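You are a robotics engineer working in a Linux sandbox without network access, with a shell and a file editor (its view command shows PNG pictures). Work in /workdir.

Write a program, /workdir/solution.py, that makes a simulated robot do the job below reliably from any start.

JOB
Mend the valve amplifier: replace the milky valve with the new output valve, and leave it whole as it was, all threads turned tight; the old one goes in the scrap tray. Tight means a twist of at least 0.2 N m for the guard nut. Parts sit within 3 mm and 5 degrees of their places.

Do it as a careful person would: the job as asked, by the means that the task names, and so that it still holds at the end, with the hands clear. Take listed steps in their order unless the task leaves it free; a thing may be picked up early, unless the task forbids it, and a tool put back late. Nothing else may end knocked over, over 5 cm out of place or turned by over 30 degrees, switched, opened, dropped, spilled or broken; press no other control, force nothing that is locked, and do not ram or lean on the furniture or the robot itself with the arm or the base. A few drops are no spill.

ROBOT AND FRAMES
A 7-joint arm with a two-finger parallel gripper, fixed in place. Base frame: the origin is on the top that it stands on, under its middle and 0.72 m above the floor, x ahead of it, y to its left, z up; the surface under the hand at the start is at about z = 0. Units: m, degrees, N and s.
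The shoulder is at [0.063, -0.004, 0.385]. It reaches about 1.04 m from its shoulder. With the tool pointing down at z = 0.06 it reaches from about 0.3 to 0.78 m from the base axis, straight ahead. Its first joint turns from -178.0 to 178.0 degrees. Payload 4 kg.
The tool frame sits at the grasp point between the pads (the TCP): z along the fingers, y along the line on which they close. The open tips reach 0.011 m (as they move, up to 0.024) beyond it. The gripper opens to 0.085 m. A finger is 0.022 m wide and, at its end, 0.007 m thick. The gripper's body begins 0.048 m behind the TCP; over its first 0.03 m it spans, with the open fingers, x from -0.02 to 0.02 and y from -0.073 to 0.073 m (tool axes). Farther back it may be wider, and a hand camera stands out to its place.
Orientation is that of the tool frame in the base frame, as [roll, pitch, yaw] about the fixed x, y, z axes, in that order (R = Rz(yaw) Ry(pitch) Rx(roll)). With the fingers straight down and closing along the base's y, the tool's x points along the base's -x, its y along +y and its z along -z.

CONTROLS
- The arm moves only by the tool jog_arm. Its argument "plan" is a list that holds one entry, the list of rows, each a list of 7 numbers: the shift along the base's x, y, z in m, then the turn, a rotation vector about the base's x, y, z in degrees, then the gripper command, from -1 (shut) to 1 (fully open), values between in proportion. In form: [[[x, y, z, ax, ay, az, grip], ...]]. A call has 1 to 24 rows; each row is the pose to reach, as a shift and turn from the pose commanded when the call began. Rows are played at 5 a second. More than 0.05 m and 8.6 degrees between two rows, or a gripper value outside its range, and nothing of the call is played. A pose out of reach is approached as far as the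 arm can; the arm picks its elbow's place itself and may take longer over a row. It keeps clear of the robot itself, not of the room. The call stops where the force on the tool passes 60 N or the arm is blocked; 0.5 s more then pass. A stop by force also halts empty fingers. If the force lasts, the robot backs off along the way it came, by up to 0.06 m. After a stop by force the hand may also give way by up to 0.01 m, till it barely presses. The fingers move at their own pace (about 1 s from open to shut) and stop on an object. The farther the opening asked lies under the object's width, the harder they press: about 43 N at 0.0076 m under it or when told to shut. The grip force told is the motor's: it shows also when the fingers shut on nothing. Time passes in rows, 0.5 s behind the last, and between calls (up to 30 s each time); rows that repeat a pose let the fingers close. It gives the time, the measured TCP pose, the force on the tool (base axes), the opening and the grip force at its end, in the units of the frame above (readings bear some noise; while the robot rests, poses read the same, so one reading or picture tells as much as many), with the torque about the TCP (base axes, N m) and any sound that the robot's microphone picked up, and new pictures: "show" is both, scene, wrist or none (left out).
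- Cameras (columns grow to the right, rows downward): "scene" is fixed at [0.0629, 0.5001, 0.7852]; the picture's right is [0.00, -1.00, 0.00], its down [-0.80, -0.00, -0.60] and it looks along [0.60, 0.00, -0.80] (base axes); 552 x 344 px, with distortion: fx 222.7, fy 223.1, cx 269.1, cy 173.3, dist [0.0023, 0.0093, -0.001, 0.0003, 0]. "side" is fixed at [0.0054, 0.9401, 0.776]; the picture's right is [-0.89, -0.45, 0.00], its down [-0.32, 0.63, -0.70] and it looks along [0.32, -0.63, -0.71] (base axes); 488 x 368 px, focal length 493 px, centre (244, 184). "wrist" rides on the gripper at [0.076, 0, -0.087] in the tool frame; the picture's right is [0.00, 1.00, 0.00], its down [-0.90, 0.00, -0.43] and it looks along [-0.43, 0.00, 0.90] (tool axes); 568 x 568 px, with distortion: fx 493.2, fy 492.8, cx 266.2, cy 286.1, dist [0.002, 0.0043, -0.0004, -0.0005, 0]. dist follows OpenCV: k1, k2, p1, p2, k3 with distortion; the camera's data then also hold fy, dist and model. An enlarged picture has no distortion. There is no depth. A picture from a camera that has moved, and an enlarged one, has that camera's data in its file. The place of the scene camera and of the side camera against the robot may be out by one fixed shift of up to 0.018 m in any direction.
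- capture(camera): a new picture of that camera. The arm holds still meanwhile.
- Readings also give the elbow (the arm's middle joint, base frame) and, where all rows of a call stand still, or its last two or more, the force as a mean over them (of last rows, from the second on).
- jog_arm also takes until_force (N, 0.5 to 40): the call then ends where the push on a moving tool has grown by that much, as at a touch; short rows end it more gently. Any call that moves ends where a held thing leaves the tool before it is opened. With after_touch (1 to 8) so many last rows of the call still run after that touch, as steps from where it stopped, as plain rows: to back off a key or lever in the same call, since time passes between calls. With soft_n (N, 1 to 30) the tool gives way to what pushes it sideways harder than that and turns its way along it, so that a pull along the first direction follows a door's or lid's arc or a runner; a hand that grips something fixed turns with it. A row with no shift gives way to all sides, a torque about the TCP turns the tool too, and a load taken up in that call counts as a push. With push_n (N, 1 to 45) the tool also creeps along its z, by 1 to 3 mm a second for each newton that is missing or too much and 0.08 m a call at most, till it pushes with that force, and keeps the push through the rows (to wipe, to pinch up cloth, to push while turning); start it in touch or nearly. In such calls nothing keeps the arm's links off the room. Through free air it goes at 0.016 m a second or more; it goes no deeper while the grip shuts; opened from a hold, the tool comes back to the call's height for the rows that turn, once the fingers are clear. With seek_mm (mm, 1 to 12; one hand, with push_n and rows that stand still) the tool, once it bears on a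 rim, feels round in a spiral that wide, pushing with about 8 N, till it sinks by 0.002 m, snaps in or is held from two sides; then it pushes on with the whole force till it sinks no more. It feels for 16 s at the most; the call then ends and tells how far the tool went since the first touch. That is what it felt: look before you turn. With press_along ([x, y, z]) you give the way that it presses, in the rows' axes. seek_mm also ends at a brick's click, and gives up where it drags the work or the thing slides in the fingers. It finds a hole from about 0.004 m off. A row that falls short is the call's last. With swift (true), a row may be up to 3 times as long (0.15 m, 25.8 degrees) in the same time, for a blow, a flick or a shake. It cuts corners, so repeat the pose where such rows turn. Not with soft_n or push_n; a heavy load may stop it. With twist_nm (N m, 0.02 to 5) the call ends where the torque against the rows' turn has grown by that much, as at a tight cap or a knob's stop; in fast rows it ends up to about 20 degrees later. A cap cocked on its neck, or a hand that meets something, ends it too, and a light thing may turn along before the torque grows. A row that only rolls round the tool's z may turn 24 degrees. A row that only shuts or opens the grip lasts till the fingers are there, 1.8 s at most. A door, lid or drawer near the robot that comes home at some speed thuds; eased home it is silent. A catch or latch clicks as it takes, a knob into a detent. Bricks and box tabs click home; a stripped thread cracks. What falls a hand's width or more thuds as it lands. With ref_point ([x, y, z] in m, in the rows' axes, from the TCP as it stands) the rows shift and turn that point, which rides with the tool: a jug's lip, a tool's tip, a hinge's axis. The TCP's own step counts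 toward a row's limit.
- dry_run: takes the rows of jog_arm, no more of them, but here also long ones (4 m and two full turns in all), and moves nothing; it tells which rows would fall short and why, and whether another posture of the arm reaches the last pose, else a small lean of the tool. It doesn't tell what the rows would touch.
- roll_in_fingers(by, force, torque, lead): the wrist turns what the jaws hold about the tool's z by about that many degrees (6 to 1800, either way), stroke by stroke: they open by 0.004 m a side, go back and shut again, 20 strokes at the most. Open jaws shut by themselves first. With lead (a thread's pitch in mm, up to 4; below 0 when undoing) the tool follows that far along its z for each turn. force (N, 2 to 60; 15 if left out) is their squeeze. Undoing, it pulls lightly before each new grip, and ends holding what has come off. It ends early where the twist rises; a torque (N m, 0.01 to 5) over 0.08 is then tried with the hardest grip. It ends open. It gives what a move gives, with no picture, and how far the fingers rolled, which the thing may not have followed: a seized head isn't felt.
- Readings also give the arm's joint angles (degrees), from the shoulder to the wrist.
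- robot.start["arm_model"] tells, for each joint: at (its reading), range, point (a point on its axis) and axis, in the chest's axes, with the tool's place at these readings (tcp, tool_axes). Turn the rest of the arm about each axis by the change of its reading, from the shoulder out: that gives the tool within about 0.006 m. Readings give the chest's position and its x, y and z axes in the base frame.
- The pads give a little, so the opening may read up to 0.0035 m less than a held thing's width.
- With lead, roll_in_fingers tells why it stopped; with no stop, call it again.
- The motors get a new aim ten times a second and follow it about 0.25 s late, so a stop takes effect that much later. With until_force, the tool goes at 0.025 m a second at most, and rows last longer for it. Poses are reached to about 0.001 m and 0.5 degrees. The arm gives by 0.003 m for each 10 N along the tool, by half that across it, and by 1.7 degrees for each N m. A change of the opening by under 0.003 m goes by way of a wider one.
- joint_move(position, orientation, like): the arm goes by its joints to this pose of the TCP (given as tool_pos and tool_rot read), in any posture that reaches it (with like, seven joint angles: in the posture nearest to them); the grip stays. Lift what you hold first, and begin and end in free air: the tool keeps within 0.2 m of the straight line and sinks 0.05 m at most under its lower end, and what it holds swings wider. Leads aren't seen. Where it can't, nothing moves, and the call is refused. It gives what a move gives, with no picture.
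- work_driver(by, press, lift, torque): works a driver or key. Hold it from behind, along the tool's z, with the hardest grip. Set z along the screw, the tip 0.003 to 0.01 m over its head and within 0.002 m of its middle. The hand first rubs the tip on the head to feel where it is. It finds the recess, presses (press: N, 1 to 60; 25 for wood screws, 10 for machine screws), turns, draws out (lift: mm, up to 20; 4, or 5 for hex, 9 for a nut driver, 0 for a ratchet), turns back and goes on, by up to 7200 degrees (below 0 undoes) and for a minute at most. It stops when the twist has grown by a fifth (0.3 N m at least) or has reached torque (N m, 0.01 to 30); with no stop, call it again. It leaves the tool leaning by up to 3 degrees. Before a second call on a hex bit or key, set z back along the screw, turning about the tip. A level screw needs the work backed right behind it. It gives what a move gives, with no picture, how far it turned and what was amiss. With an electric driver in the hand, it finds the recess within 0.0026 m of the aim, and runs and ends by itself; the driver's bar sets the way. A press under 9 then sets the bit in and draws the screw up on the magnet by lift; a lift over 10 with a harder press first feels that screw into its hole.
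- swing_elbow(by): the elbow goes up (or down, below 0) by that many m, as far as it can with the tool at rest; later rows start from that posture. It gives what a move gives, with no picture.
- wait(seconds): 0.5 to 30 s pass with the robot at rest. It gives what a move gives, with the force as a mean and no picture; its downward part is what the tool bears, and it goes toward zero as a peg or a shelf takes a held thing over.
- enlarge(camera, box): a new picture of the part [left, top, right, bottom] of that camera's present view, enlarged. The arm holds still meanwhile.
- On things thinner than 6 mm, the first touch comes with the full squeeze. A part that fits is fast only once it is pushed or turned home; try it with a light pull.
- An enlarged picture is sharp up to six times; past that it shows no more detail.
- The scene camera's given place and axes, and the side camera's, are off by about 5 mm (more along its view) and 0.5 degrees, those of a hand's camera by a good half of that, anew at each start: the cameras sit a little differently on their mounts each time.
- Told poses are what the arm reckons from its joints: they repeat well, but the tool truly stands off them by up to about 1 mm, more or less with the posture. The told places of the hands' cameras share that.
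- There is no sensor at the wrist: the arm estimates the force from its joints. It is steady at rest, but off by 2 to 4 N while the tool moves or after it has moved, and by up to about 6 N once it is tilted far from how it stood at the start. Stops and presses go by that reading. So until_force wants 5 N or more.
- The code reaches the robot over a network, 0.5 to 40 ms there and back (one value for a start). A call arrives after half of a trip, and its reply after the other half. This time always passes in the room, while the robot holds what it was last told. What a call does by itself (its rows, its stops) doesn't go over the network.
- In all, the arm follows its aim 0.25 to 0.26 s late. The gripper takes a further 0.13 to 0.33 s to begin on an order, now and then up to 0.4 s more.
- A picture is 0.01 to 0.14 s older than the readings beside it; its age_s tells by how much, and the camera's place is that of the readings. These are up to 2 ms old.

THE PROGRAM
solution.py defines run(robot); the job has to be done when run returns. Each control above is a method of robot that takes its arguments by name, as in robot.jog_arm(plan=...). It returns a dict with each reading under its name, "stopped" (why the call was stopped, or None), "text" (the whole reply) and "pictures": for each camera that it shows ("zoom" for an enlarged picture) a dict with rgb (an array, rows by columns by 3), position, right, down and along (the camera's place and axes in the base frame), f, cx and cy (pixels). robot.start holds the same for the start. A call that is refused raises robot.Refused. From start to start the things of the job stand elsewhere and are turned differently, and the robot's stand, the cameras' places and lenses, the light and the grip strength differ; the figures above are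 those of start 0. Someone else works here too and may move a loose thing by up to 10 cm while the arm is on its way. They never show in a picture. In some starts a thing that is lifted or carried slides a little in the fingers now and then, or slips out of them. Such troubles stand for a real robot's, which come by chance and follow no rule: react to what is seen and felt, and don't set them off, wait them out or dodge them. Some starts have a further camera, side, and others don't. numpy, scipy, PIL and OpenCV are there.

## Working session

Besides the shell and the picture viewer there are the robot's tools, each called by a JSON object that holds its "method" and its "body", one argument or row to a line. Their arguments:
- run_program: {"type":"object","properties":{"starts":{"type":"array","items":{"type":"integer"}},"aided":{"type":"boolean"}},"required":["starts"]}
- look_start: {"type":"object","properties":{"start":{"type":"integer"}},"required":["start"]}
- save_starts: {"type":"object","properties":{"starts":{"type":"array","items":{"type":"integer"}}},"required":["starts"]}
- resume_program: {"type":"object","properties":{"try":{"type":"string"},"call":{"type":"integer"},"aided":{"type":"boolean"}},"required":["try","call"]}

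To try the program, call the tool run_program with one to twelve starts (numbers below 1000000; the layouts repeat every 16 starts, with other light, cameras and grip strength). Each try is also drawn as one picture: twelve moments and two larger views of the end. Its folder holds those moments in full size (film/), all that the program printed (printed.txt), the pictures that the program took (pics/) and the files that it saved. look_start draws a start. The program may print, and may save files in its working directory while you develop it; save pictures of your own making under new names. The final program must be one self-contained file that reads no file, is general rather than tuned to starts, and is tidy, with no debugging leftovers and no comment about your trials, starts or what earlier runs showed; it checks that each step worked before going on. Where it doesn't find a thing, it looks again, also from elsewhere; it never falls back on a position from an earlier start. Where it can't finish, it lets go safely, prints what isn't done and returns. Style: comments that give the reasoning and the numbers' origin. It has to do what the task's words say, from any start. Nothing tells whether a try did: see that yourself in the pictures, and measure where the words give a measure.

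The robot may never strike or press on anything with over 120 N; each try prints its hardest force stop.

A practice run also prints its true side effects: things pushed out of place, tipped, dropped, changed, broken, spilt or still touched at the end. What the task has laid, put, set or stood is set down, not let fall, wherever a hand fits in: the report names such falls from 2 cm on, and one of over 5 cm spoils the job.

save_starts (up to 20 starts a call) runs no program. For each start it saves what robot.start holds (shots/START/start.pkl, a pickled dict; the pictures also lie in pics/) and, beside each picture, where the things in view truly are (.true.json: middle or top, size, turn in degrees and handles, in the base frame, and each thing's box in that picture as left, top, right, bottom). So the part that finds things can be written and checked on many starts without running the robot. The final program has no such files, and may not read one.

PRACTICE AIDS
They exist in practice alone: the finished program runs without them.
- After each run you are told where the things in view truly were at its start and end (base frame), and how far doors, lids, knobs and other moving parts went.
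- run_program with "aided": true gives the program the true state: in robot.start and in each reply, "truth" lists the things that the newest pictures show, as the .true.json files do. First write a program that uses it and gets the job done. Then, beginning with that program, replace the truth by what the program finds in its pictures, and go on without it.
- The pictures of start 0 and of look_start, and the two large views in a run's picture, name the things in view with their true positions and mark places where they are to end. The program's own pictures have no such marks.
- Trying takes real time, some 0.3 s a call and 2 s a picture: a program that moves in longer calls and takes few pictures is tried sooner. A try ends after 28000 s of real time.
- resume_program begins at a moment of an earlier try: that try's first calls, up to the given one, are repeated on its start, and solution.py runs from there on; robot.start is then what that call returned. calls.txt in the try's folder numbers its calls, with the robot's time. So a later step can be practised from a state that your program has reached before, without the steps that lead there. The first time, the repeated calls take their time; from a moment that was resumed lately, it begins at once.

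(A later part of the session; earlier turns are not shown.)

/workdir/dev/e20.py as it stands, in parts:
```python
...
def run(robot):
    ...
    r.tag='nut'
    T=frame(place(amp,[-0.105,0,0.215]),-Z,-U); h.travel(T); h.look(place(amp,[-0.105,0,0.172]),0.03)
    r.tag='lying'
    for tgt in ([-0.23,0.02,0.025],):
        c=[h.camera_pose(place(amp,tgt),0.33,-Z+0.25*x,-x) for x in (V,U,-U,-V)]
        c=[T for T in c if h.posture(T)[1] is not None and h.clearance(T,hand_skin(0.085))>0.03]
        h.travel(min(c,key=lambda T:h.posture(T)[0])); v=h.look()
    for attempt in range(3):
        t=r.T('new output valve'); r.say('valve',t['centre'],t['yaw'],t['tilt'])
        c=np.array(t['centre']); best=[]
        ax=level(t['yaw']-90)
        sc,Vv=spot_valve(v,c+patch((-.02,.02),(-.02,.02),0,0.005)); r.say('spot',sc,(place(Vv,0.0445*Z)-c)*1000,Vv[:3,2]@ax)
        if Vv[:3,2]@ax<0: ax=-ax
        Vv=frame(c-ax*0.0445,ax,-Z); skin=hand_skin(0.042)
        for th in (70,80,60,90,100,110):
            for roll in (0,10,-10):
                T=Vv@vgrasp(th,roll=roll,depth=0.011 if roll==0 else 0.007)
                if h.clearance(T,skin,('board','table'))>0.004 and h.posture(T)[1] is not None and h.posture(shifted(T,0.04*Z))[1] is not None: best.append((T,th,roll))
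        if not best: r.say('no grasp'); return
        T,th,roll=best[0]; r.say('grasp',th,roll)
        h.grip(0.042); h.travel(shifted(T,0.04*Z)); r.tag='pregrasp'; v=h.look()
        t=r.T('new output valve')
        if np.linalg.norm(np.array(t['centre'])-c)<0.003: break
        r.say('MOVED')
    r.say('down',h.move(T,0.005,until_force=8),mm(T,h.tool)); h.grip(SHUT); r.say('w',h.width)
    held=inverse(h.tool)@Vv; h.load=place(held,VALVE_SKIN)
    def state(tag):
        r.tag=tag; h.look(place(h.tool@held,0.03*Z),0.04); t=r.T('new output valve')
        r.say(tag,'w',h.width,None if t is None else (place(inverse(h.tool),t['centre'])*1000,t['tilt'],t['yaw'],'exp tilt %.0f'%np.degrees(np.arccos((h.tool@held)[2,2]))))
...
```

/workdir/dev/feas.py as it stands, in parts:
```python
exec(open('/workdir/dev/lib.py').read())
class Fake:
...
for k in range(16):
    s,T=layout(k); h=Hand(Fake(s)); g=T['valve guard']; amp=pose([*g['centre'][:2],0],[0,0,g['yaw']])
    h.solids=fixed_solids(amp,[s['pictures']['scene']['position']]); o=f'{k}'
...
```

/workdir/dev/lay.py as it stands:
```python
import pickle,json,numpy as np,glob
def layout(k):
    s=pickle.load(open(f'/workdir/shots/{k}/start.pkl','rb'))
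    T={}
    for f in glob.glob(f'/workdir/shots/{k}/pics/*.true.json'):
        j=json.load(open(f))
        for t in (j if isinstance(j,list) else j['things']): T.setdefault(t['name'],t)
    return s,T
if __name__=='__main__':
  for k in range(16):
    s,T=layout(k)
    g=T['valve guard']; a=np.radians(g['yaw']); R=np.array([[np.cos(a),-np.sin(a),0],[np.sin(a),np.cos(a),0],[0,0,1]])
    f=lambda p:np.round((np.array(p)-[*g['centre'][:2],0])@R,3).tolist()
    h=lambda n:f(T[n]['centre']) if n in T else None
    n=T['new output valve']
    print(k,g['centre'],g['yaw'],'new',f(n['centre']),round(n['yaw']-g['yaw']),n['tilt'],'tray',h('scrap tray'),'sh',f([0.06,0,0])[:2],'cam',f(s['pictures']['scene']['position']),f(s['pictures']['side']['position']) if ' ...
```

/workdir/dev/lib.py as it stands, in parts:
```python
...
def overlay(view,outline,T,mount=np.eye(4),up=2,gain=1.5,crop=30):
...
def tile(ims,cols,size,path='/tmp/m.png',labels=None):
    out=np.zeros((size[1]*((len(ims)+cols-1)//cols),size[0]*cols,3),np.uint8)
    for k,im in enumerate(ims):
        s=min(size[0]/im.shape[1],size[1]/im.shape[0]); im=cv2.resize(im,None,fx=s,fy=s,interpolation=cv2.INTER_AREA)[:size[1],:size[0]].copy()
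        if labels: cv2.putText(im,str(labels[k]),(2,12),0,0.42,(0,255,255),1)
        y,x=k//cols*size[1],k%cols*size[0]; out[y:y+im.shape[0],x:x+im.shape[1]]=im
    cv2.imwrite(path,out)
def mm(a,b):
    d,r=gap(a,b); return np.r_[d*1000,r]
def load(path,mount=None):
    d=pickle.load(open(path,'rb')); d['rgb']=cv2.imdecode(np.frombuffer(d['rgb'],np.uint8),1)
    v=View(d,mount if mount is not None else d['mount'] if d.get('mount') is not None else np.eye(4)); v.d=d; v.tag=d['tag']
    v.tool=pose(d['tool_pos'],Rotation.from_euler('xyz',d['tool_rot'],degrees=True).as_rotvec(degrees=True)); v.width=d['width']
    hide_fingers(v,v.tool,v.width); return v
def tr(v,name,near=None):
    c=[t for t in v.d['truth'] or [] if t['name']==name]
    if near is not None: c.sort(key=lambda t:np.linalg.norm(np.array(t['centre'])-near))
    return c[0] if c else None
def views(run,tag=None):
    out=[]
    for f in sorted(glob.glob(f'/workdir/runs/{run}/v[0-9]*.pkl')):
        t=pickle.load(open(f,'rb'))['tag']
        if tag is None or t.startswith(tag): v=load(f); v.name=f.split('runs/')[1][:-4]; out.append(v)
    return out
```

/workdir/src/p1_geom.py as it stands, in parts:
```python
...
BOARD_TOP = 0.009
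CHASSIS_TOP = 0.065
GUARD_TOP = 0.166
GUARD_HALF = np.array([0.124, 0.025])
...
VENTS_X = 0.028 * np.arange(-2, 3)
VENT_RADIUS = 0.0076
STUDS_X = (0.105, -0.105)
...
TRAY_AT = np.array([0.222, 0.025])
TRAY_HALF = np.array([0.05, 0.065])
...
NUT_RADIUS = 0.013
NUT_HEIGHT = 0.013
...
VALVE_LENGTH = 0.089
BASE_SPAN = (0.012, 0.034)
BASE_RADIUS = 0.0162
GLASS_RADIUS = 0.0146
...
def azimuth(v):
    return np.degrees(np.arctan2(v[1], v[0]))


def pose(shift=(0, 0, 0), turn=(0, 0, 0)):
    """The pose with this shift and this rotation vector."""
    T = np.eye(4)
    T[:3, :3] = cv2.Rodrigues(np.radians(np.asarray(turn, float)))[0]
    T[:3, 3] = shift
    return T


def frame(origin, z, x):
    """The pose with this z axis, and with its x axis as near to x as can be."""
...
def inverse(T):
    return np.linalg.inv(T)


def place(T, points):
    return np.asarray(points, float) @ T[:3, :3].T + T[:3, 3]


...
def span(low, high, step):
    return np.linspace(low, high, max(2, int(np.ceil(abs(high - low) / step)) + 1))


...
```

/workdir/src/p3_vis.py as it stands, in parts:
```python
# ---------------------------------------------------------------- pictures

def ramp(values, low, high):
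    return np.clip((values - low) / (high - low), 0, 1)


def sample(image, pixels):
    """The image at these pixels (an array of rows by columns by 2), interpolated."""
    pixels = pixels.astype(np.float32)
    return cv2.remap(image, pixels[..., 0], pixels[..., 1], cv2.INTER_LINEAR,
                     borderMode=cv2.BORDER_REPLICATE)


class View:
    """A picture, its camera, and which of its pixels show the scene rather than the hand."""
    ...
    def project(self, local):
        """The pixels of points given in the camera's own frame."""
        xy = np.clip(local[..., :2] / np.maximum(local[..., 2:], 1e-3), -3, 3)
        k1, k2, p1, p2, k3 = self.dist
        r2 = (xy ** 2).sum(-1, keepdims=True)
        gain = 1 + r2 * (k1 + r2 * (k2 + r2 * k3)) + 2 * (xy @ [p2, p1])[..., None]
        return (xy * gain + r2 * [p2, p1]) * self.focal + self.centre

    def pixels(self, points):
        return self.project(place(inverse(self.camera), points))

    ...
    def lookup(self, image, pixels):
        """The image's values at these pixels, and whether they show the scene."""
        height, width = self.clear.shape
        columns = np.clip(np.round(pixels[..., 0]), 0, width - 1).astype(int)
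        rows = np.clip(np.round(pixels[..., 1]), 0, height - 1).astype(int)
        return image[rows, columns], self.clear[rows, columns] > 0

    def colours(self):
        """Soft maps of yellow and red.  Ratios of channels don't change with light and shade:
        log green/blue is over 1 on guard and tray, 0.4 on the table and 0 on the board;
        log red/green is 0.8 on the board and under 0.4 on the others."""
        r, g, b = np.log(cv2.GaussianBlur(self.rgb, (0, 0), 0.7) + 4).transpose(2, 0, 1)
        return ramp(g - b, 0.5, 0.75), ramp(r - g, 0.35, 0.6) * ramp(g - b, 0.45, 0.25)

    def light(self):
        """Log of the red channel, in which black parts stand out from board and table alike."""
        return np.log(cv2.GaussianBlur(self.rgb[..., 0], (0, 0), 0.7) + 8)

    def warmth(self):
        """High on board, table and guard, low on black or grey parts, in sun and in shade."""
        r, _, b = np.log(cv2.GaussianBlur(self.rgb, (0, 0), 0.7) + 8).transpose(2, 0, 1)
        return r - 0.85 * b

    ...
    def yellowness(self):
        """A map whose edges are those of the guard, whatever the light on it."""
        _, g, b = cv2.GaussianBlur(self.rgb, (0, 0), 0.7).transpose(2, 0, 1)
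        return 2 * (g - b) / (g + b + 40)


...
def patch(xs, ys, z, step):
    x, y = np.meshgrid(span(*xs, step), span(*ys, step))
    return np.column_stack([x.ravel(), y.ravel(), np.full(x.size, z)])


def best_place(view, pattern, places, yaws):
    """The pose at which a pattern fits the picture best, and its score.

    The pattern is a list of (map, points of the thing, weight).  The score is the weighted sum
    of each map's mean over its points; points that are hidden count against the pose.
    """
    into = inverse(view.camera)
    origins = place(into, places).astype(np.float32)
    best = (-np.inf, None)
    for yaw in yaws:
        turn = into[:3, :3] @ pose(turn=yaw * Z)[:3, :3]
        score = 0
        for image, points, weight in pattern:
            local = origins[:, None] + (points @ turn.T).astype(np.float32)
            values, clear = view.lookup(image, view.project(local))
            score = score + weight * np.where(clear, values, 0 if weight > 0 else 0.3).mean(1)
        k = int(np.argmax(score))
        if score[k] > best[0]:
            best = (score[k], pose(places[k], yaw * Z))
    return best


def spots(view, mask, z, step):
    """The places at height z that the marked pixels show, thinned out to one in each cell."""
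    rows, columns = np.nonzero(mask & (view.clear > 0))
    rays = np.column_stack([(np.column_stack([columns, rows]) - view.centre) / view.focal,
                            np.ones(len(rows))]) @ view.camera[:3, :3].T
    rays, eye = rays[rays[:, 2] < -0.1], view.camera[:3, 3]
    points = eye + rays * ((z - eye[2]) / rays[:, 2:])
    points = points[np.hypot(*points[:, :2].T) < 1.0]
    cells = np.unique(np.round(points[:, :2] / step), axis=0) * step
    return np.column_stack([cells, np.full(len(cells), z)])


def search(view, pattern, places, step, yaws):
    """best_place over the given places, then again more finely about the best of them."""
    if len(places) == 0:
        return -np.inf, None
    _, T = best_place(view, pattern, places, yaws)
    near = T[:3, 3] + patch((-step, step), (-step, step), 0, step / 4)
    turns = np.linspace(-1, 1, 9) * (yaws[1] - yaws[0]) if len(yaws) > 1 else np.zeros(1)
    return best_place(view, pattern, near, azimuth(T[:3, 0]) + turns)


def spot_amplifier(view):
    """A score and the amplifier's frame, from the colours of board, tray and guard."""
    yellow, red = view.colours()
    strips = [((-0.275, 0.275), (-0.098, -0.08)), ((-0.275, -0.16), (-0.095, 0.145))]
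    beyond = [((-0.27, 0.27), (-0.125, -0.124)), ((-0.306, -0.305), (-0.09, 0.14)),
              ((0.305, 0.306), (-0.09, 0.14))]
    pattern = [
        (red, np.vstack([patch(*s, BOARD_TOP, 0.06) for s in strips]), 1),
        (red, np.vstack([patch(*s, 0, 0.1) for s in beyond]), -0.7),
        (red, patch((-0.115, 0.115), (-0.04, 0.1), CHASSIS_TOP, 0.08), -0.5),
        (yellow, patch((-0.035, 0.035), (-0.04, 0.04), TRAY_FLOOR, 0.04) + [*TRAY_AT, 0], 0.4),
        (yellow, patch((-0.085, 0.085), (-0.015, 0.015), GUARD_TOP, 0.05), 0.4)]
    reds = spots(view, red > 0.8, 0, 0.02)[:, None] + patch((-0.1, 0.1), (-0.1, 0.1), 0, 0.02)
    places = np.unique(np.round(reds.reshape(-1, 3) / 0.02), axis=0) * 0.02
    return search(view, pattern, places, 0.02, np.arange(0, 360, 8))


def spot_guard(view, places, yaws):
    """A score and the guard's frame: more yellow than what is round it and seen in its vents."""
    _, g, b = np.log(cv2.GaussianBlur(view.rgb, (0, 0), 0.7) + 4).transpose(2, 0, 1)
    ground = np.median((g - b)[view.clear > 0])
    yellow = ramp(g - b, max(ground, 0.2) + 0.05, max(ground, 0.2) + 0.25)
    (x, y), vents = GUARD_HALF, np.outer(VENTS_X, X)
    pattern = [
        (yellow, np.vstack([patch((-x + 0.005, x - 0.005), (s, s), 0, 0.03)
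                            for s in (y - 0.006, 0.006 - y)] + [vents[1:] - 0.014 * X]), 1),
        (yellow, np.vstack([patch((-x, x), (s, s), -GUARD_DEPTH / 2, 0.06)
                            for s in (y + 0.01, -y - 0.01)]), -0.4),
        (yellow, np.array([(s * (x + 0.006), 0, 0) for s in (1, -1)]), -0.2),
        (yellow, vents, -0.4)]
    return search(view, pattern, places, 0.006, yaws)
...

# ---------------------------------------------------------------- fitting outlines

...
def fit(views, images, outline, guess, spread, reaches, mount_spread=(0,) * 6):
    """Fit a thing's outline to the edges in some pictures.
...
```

View /tmp/m.png

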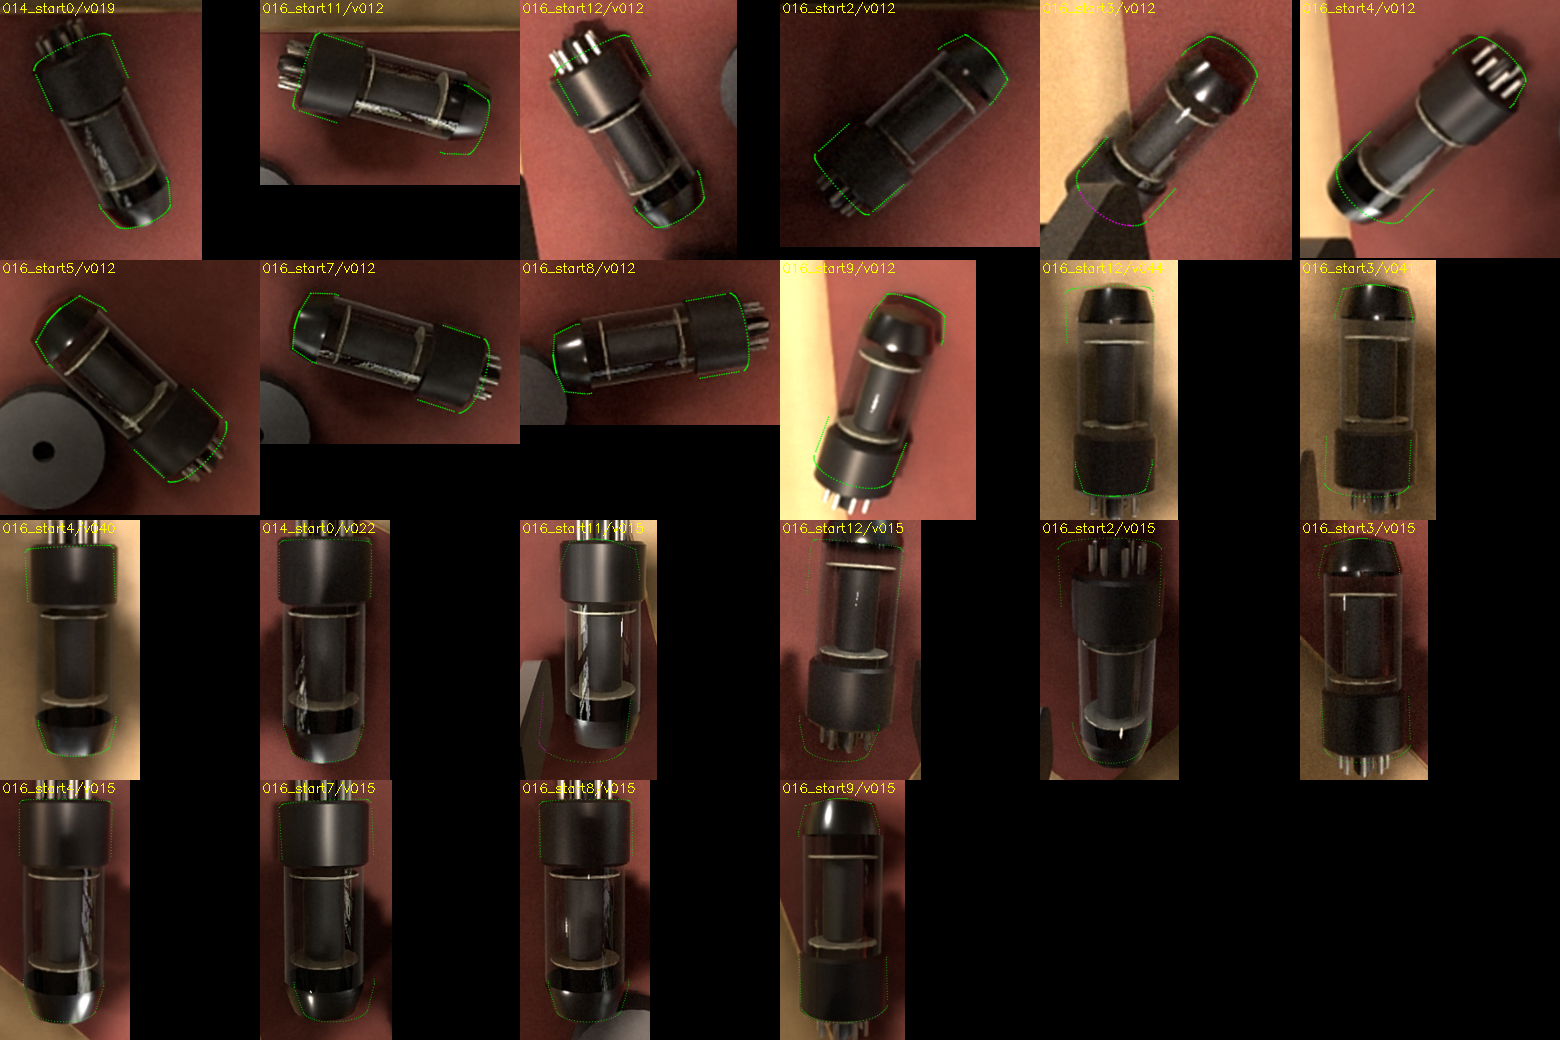

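```bash
cd /workdir; cat > /tmp/p.py <<'E'
exec(open('/workdir/dev/lib.py').read())
ims=[];L=[]
for n in ('014_start0/v022','016_start9/v012','016_start4/v040','016_start2/v012','016_start12/v012'):
    v=load(f'runs/{n}.pkl'); t=tr(v,'new output valve'); c=np.array(t['centre']); T=pose(c,(t['yaw']-90)*Z)
    g=patch((-.06,.06),(-.025,.025),0,0.00025); px=v.pixels(place(T,g)).reshape(-1,len(span(-.06,.06,0.00025)),2)
    b=cv2.GaussianBlur(v.rgb,(0,0),0.7); r,gg,bb=b.transpose(2,0,1)
    for m in (v.rgb[...,::-1]*2, (v.warmth()-0.3)*200,((r-gg)/(r+gg+6)+ (gg-bb)/(gg+bb+6))*600):
        im=np.clip(sample(np.ascontiguousarray(m.astype(np.float32)),px),0,255).astype(np.uint8)
        im=im if im.ndim==3 else np.dstack([im]*3)
        im[::20,::4]=(255,255,0); ims.append(im)
tile(ims,3,(484,204))
E
python3 /tmp/p.py
```

```text
(no output)
```

View /tmp/m.png

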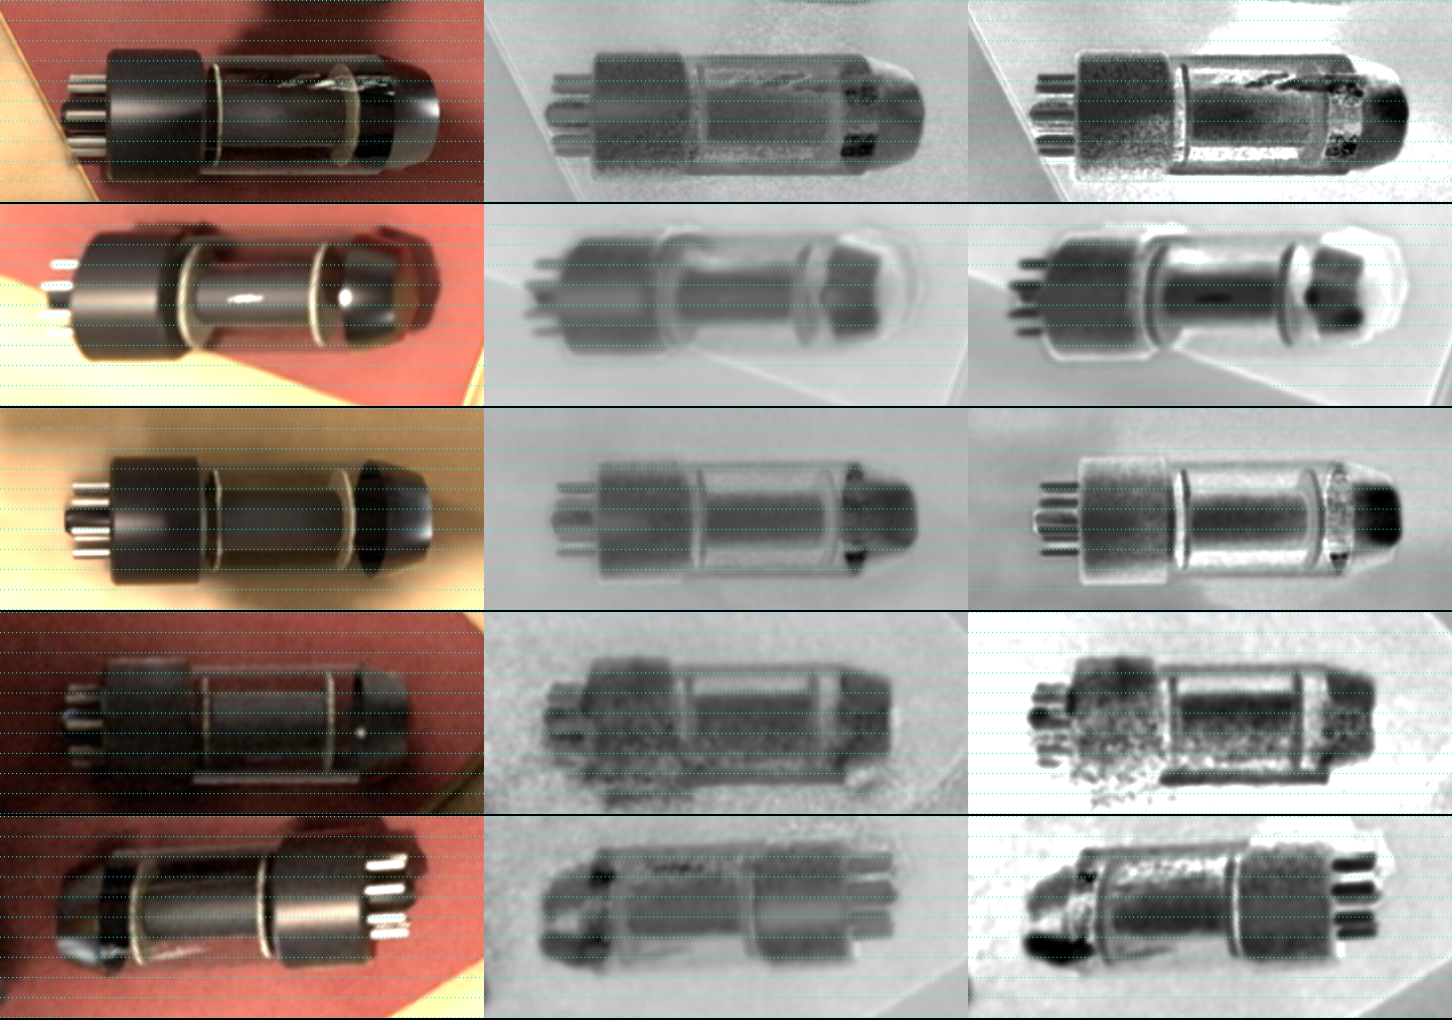

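```bash
cd /workdir; python3 - <<'E'
s=open('src/p3_vis.py').read()
a=s.index('def best_place'); b=s.index('def spots(')
s=s[:a]+'''def best_place(view, pattern, places, yaws, most):
    """The pose at which a pattern fits the picture best, and its score of at most 1.

    A pattern is a list of (map, points of the thing, the map's expected values there); at most
    `most` points of each are used.  The score is their mean correlation, lessened where the map
    is flat (it should vary by well over 0.05) or where points are out of sight.
    """
    into = inverse(view.camera)
    origins = place(into, places).astype(np.float32)
    best = (-np.inf, None)
    for yaw in yaws:
        turn = into[:3, :3] @ pose(turn=yaw * Z)[:3, :3]
        score = 0
        for image, points, expected in pattern:
            some = np.random.default_rng(0).permutation(len(points))[:most]
            local = origins[:, None] + (points[some] @ turn.T).astype(np.float32)
            values, clear = view.lookup(image, view.project(local))
            share = clear / np.maximum(clear.sum(1, keepdims=True), 1)
            a, b = [v - (share * v).sum(1, keepdims=True) for v in (values, expected[some])]
            spreads = [(share * v * v).sum(1) + 0.05 ** 2 for v in (a, b)]
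            score += (share * a * b).sum(1) * np.sqrt(clear.mean(1) / (spreads[0] * spreads[1]))
        k = int(np.argmax(score))
        if score[k] / len(pattern) > best[0]:
            best = (score[k] / len(pattern), pose(places[k], yaw * Z))
    return best


'''+s[b:]
a=s.index('def search('); b=s.index('# ---------------------------------------------------------------- fitting outlines')
s=s[:a]+'''def search(view, pattern, places, step, yaws):
    """best_place over the given places and yaws, then twice more finely about the best."""
    if len(places) == 0:
        return 0.0, np.eye(4)
    score, T = best_place(view, pattern, places, yaws, 200)
    turns = np.linspace(-1, 1, 7) * (yaws[1] - yaws[0]) if len(yaws) > 1 else np.zeros(1)
    for fine in (1, 1 / 3):
        near = T[:3, 3] + fine * patch((-step, step), (-step, step), 0, step / 2.9)
        score, T = best_place(view, pattern, near, azimuth(T[:3, 0]) + fine * turns, 2000)
    return score, T


def within(points, xs, half_y):
    return (points[:, 0] > xs[0]) & (points[:, 0] < xs[1]) & (np.abs(points[:, 1]) < half_y)


def spot_amplifier(view):
    """A score and the amplifier's frame, from the colours of board, tray and guard."""
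    yellow, red = view.colours()
    floor = patch((-0.33, 0.33), (-0.15, 0.2), BOARD_TOP, 0.012)
    tray = within(floor - [*TRAY_AT, 0], (-TRAY_HALF[0], TRAY_HALF[0]), TRAY_HALF[1])
    board = within(floor - 0.025 * Y, (-0.29, 0.29), 0.135) & ~tray
    open_floor = ~within(floor - 0.1 * Y, (-0.15, 0.15), 0.16)
    chassis = patch((-0.125, 0.125), (-0.045, 0.11), CHASSIS_TOP, 0.02)
    guard = patch((-0.12, 0.12), (-0.02, 0.02), GUARD_TOP, 0.01)
    pattern = [(red, np.vstack([floor[open_floor], chassis]), np.r_[board[open_floor], 0 * chassis[:, 0]]),
               (yellow, np.vstack([floor[open_floor], guard]), np.r_[tray[open_floor], 1 + 0 * guard[:, 0]])]
    reds = spots(view, red > 0.8, 0, 0.025)[:, None] + patch((-0.1, 0.1), (-0.1, 0.1), 0, 0.025)
    places = np.unique(np.round(reds.reshape(-1, 3) / 0.025), axis=0) * 0.025
    return search(view, pattern, places, 0.025, np.arange(0, 360, 10))


def spot_guard(view, places, yaws):
    """A score and the guard's frame: more yellow than what is round it and seen in its vents."""
    x, y = GUARD_HALF
    points = patch((-x - 0.02, x + 0.02), (-y - 0.015, y + 0.015), 0, 0.002)
    vents = np.hypot(np.abs(points[:, :1] - VENTS_X).min(1), points[:, 1]) < VENT_RADIUS
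    studs = np.hypot(np.abs(points[:, :1] - STUDS_X).min(1), points[:, 1]) < NUT_RADIUS + 0.003
    sheet = within(points, (-x, x), y) & ~vents
    return search(view, [(view.yellowness(), points[~studs], 1.0 * sheet[~studs])], places, 0.006, yaws)


def spot_nut(view, places):
    """A score and the frame of a nut that lies flat: a black disc with light all round it."""
    points = patch((-0.024, 0.024), (-0.024, 0.024), -NUT_HEIGHT / 2, 0.002)
    r = np.hypot(*points[:, :2].T)
    keep = (r > 0.005) & (r < 0.024)
    pattern = [(view.warmth() + 0.5 * view.light(), points[keep], ramp(r[keep], 0.012, 0.016))]
    return search(view, pattern, places, 0.004, [0])


def spot_valve(view, places):
    """A score, the frame of a valve that lies with its middle at one of the places, and by how
    much it scores better than when turned end for end.

    Its base is black from side to side, while the glass shows a black core only half as wide.
    """
    points = patch((-0.01, VALVE_LENGTH + 0.01), (-0.025, 0.025), 0, 0.0015)
    warmth = np.ones(len(points))
    for xs, radius, value in [((0.002, 0.012), 0.01, 0.3), ((0, 0.012), 0.004, 0),
                              (BASE_SPAN, BASE_RADIUS, 0), ((BASE_SPAN[1], 0.076), GLASS_RADIUS, 0.55),
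                              ((0.038, 0.068), 0.007, 0.05), ((0.076, 0.082), 0.014, 0.15),
                              ((0.082, 0.088), 0.012, 0.1)]:
        warmth[within(points, xs, radius)] = value
    pattern = [(view.warmth(), points - VALVE_LENGTH / 2 * X, warmth)]
    one = search(view, pattern, places, 0.005, np.arange(0, 360, 10))
    near = one[1][:3, 3] + patch((-0.01, 0.01), (-0.01, 0.01), 0, 0.005)
    other = search(view, pattern, near, 0.005, azimuth(-one[1][:3, 0]) + np.array([-5, 0, 5]))
    score, T = max(one, other, key=lambda found: found[0])
    valve = frame(T[:3, 3] - VALVE_LENGTH / 2 * T[:3, 0], T[:3, 0], -Z)
    return score, valve, abs(one[0] - other[0])


'''+s[b:]
open('src/p3_vis.py','w').write(s)
E
cat > /tmp/p.py <<'E'
exec(open('/workdir/dev/lib.py').read())
ims=[];L=[]
for v in views('01[46]_*','lying')+views('016_*','laid')[::2]+views('01[46]_*','pregrasp'):
    t=tr(v,'new output valve'); c=np.array(t['centre']); t0=time.time()
    sc,V,mg=spot_valve(v,c+patch((-.05,.05),(-.05,.05),0,0.005))
    print(v.name,'%.2f %.2f'%(sc,mg),np.round((place(V,0.0445*Z)-c)*1000),round((azimuth(V[:3,2])-t['yaw'])%180-90,1),'%.1fs'%(time.time()-t0))
    ims.append(overlay(v,valve_outline,V,up=3,crop=20)); L.append(v.name)
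tile(ims,8,(195,240),labels=L)
for k in range(16):
    s,T=layout(k); g=T['valve guard']; amp=pose([*g['centre'][:2],0],[0,0,g['yaw']])
    o=f'{k}'
    for n,p in s['pictures'].items():
        t=time.time(); v=View(p); sc,a=spot_amplifier(v)
        o+=f' | {n} {sc:.2f} '+(str(np.round(mm(amp,a)[[0,1,5]])) if a is not None else '')
    for v in views(f'01[46]_start{k}','over'):
        sc,a=spot_amplifier(v); G0=a@pose(GUARD_TOP*Z); s2,G=spot_guard(v,place(G0,patch((-.04,.04),(-.04,.04),0,0.006)),azimuth(a[:3,0])+np.arange(-9,10,3))
        o+=f' | over {sc:.2f} {np.round(mm(amp,a)[[0,1,5]])} {s2:.2f} {np.round(mm(amp,G)[[0,1,5]])}'
    print(o)
E
python3 /tmp/p.py
```

```text
014_start0/v019 0.85 0.08 [ 6. -1.  0.] -0.2 0.4s
016_start11/v012 0.85 0.08 [-1. -2.  0.] 0.1 0.4s
016_start12/v012 0.80 0.05 [ 2. -3.  0.] -3.7 0.4s
016_start2/v012 0.85 0.13 [-2.  4.  0.] -2.3 0.4s
016_start3/v012 0.73 0.09 [-1.  2.  0.] 0.1 0.4s
016_start4/v012 0.80 0.07 [-2. -3.  0.] -0.4 0.4s
016_start5/v012 0.66 0.08 [-1. -1.  0.] -2.0 0.4s
016_start7/v012 0.85 0.09 [ 6. -1.  0.] 0.4 0.4s
016_start8/v012 0.70 0.09 [ 3. -2.  0.] 1.6 0.4s
016_start9/v012 0.85 0.13 [-4. -4.  0.] -0.6 0.4s
016_start12/v044 0.83 0.11 [ 1. -2.  0.] -2.3 0.4s
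016_start3/v041 0.80 0.08 [2. 1. 0.] -3.7 0.4s
016_start4/v040 0.79 0.07 [ 1. -3.  0.] 0.7 0.4s
014_start0/v022 0.81 0.05 [3. 1. 0.] 0.9 0.4s
016_start11/v015 0.79 0.04 [ 1. -4.  0.] 0.1 0.4s
016_start12/v015 0.84 0.14 [-1.  1.  0.] -4.8 0.4s
016_start2/v015 0.80 0.04 [-1. -3.  0.] -1.2 0.4s
016_start3/v015 0.83 0.13 [1. 0. 0.] 1.2 0.4s
016_start4/v015 0.80 0.03 [-2. -3.  0.] -0.4 0.4s
016_start7/v015 0.80 0.03 [-1. -5.  0.] 0.4 0.4s
016_start8/v015 0.70 0.08 [ 1. -1.  0.] 0.4 0.4s
016_start9/v015 0.82 0.08 [-3. -4.  0.] -0.6 0.4s
0 | scene 0.82 [13. -7. -0.] | wrist 0.31 [ 227. -376. -133.] | side 0.78 [ 10. -15.  -0.] | over 0.59 [4. 2. 1.] 0.69 [ 2. 30.  0.]
1 | scene 0.78 [ 1. -4.  1.] | wrist 0.63 [-2. -1.  1.] | side 0.71 [-2. -6.  1.] | over 0.61 [1. 2. 2.] 0.70 [18. 21.  1.]
2 | scene 0.83 [  2. -22.   1.] | wrist 0.65 [2. 1. 1.] | side 0.78 [ -6. -16.   1.] | over 0.60 [ 2.  3. -1.] 0.68 [16. 19. -0.]
3 | scene 0.78 [4. 1. 1.] | wrist 0.66 [1. 1. 1.] | side 0.71 [ 4. 12.  1.] | over 0.60 [1. 3. 1.] 0.68 [19. 23.  0.]
4 | scene 0.81 [  1. -28.  -1.] | wrist 0.54 [ 3. -0.  1.] | side 0.76 [  1. -23.   1.] | over 0.58 [3. 2. 1.] 0.69 [20. 19.  1.]
5 | scene 0.63 [-8.  5.  1.] | wrist 0.52 [ 3. -6.  1.] | side 0.81 [-16.  -0.  -1.] | over 0.63 [-2. -0. -1.] 0.72 [17. 20.  0.]
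6 | scene 0.83 [-12.  -1.  -0.] | wrist 0.70 [-4.  4. -0.] | side 0.64 [ -4. -23.  -0.] | over 0.63 [-4.  7. -0.] 0.71 [-3. 31.  0.]
7 | scene 0.78 [  4. -23.  -0.] | wrist 0.32 [  74. -415. -174.] | side 0.70 [  2. -32.  -1.] | over 0.60 [-1.  7. -0.] 0.70 [-1. 31. -0.]
8 | scene 0.80 [10.  5.  1.] | wrist 0.26 [235. -75.  -2.] | side 0.74 [ 4. -9. -1.] | over 0.62 [ 4.  2. -1.] 0.66 [21. 20.  0.]
9 | scene 0.79 [ 11. -10.  -1.] | wrist 0.59 [5. 1. 1.] | side 0.69 [-3. -8. -1.] | over 0.59 [5. 1. 1.] 0.63 [22. 18.  0.]
10 | scene 0.65 [-12.  -1.  -0.] | wrist 0.74 [ 2.  2. -0.] | side 0.82 [-4.  4. -0.] | over 0.63 [ 2.  2. -0.] 0.72 [ 1. 28.  0.]
11 | scene 0.80 [ 3. -5. -1.] | wrist 0.68 [ 3. -2.  1.] | side 0.80 [  6. -16.  -1.] | over 0.58 [ 3. -5. -1.] 0.63 [21. 16.  0.]
12 | scene 0.82 [ 4.  9. -1.] | wrist 0.50 [1. 6. 1.] | side 0.79 [-5. -8.  1.] | over 0.61 [4. 3. 1.] 0.71 [22. 23.  0.]
13 | scene 0.75 [  7. -12.  -1.] | wrist 0.29 [ 79. 330.  45.] | side 0.75 [10. -9. -1.]
14 | scene 0.78 [-6.  1.  1.] | wrist 0.31 [ 77. -10.  61.] | side 0.81 [ -9. -10.  -1.]
15 | scene 0.78 [13. -8. -1.] | wrist 0.69 [-4. -2.  1.] | side 0.71 [  2. -10.  -1.]
```

View /tmp/m.png

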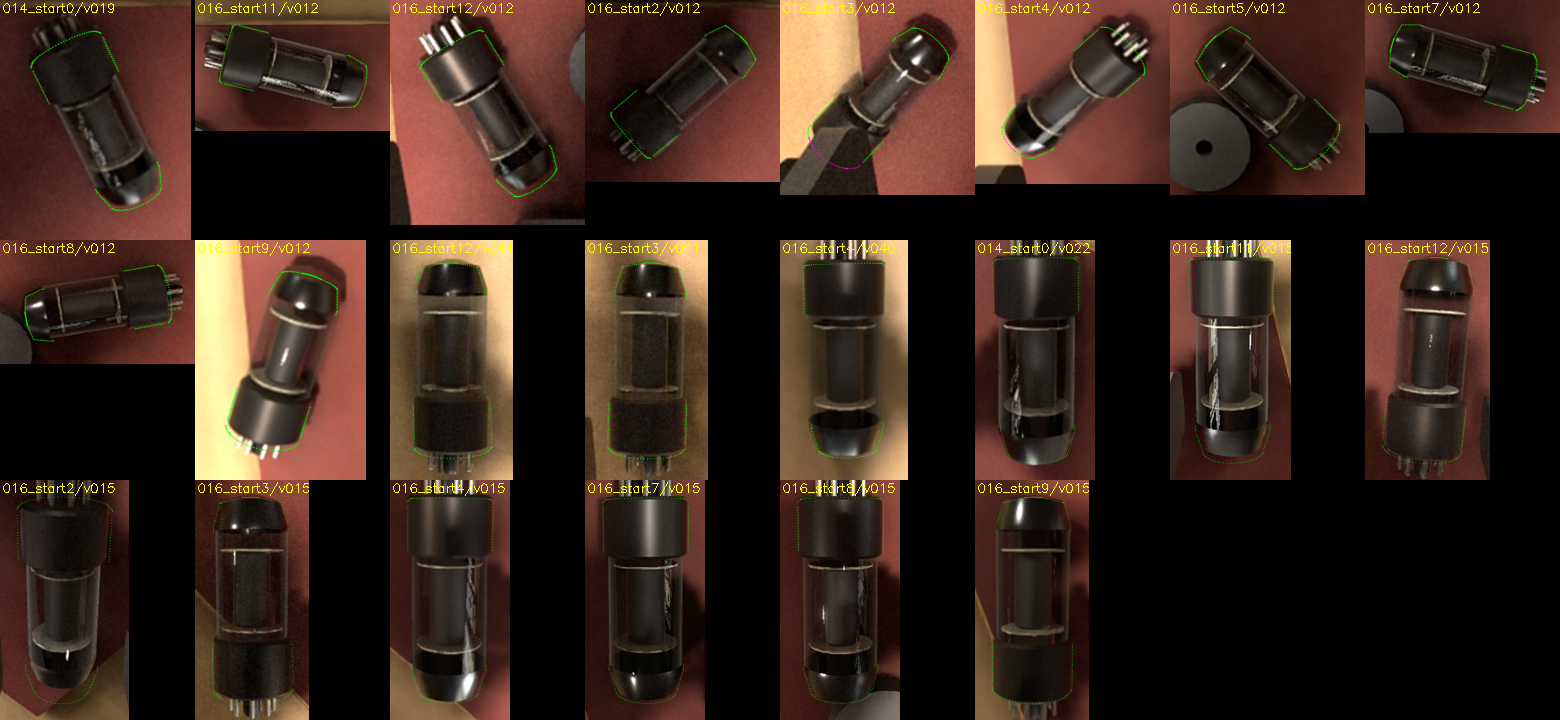

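```bash
cd /workdir; python3 - <<'E'
s=open('src/p3_vis.py').read()
s=s.replace("def spot_guard(view, places, yaws):","def spot_guard(view, places, yaws, nuts_on=False):")
s=s.replace('''    studs = np.hypot(np.abs(points[:, :1] - STUDS_X).min(1), points[:, 1]) < NUT_RADIUS + 0.003
    sheet = within(points, (-x, x), y) & ~vents
    return search(view, [(view.yellowness(), points[~studs], 1.0 * sheet[~studs])], places, 0.006, yaws)
''','''    nuts = np.hypot(np.abs(points[:, :1] - STUDS_X).min(1), points[:, 1]) < NUT_RADIUS * nuts_on
    sheet = within(points, (-x, x), y) & ~vents & ~nuts
    return search(view, [(view.yellowness(), points, 1.0 * sheet)], places, 0.006, yaws)
''')
open('src/p3_vis.py','w').write(s)
E
cat > /tmp/p.py <<'E'
exec(open('/workdir/dev/lib.py').read())
ims=[];L=[]; M={}
for k in range(13):
    s,T=layout(k); g=T['valve guard']; amp=pose([*g['centre'][:2],GUARD_TOP],[0,0,g['yaw']])
    v=views(f'01[46]_start{k}','over')[0]; cal=views(f'01[46]_start{k}','cal')
    sc,a=spot_amplifier(v); G0=a@pose(GUARD_TOP*Z); s2,G=spot_guard(v,place(G0,patch((-.04,.04),(-.04,.04),0,0.006)),azimuth(a[:3,0])+np.arange(-9,10,3),True)
    vs=[v]+cal
    G2,mount,share=fit(vs,[-x.yellowness() for x in vs],guard_outline,G,(.005,.005,.0005,0,0,2),(0.008,0.005,0.003,0.0015,0.001,0.001),(.003,.003,.003,.4,.4,.4))
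    for x in vs: x.camera=x.camera@mount
    res=[mm(G2,fit([x],[-x.yellowness()],guard_outline,G2,(.005,.005,.003,0,0,2),(0.0015,0.001))[0])[[0,1,2,5]] for x in vs]
    print(k,f'{s2:.2f}',np.round(mm(amp,G)[[0,1,5]]),mm(amp,G2)[[0,1,2,5]],'mount',mm(np.eye(4),mount),'%.2f'%share,'res',np.round(np.array(res)[:,2],1),np.abs(res).max(0)[[0,1,3]])
    M[k]=mount
    if k in (0,9,5): ims+=[overlay(x,guard_outline,G2,crop=10) for x in vs]
pickle.dump(M,open('/tmp/mounts.pkl','wb'))
tile(ims,4,(390,330))
E
python3 /tmp/p.py
```

```text
0 0.66 [ 1. 30.  1.] [ 1.86 28.26  0.07  0.33] mount [-1.33 -0.16  3.67  0.01  0.07  0.06] 0.62 res [-1.4  2.1  0.2 -0.7] [0.88 0.15 0.09]
1 0.67 [18. 21.  0.] [18.9  19.22 -0.16  0.47] mount [-0.69  2.13 -0.78  0.14 -0.03 -0.12] 0.65 res [-1.8  1.6  0.4 -1.4] [0.77 0.67 0.05]
2 0.65 [16. 19.  0.] [19.21 18.   -0.17 -0.1 ] mount [ 1.18  2.45 -8.41 -0.19  0.19  0.14] 0.63 res [-1.5  1.7 -0.5 -0.1] [0.51 0.43 0.06]
3 0.66 [19. 23.  1.] [20.6  20.5  -0.07 -0.02] mount [-1.6   1.63 -1.39 -0.07  0.32  0.11] 0.63 res [-0.9  2.1  0.1 -0.5] [0.56 0.71 0.12]
4 0.66 [20. 19.  1.] [19.88 18.57  0.17  0.18] mount [-2.3  -1.75  1.09 -0.33  0.22  0.18] 0.62 res [-0.5  2.4 -0.2 -0.7] [0.88 0.58 0.04]
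5 0.65 [-3. -0. -0.] [-0.88 -0.04 -0.12 -0.02] mount [ 2.58  1.57 -0.71  0.26 -0.19 -0.17] 0.74 res [ 0.2  0.5 -0.4 -1. ] [0.34 0.21 0.13]
6 0.68 [-3. 32.  0.] [-1.76 28.48  0.11 -0.18] mount [-1.99 -1.    0.73 -0.31 -0.16  0.04] 0.64 res [-2.7  2.1 -0.1 -0.3] [0.87 0.22 0.09]
7 0.66 [-1. 32. -0.] [-0.61 26.86  0.02  0.08] mount [-3.06  0.05 -0.1  -0.02 -0.3   0.04] 0.72 res [-1.9  1.3  0.4 -0.5] [0.47 0.18 0.09]
8 0.64 [22. 21.  0.] [20.97 19.55 -0.14  0.05] mount [-1.03  0.65 -0.44  0.2   0.08 -0.03] 0.70 res [-0.7  1.4  0.5 -0.6] [0.37 0.53 0.22]
9 0.60 [22. 19.  0.] [19.45 18.79  0.01 -0.05] mount [-2.01 -2.21  1.1  -0.01  0.16 -0.04] 0.63 res [ 0.3  1.4 -0.2 -0.8] [0.42 0.52 0.12]
10 0.69 [ 1. 29.  0.] [-0.23 28.83 -0.11  0.02] mount [ 0.14 -0.25  0.23  0.29  0.11  0.04] 0.67 res [-3.8  1.8  0.1 -0.4] [0.86 0.35 0.07]
11 0.61 [22. 17.  0.] [20.47 18.38 -0.14  0.06] mount [ 1.31 -1.57 -3.17  0.14  0.04 -0.01] 0.66 res [-0.1  2.2 -0.1 -0.8] [0.9  0.58 0.14]
12 0.69 [21. 23.  1.] [19.83 20.24 -0.07  0.22] mount [-2.6  -0.31 -2.6  -0.19  0.11  0.07] 0.64 res [-2.4  2.4  0.3 -0.6] [0.81 0.67 0.04]
```

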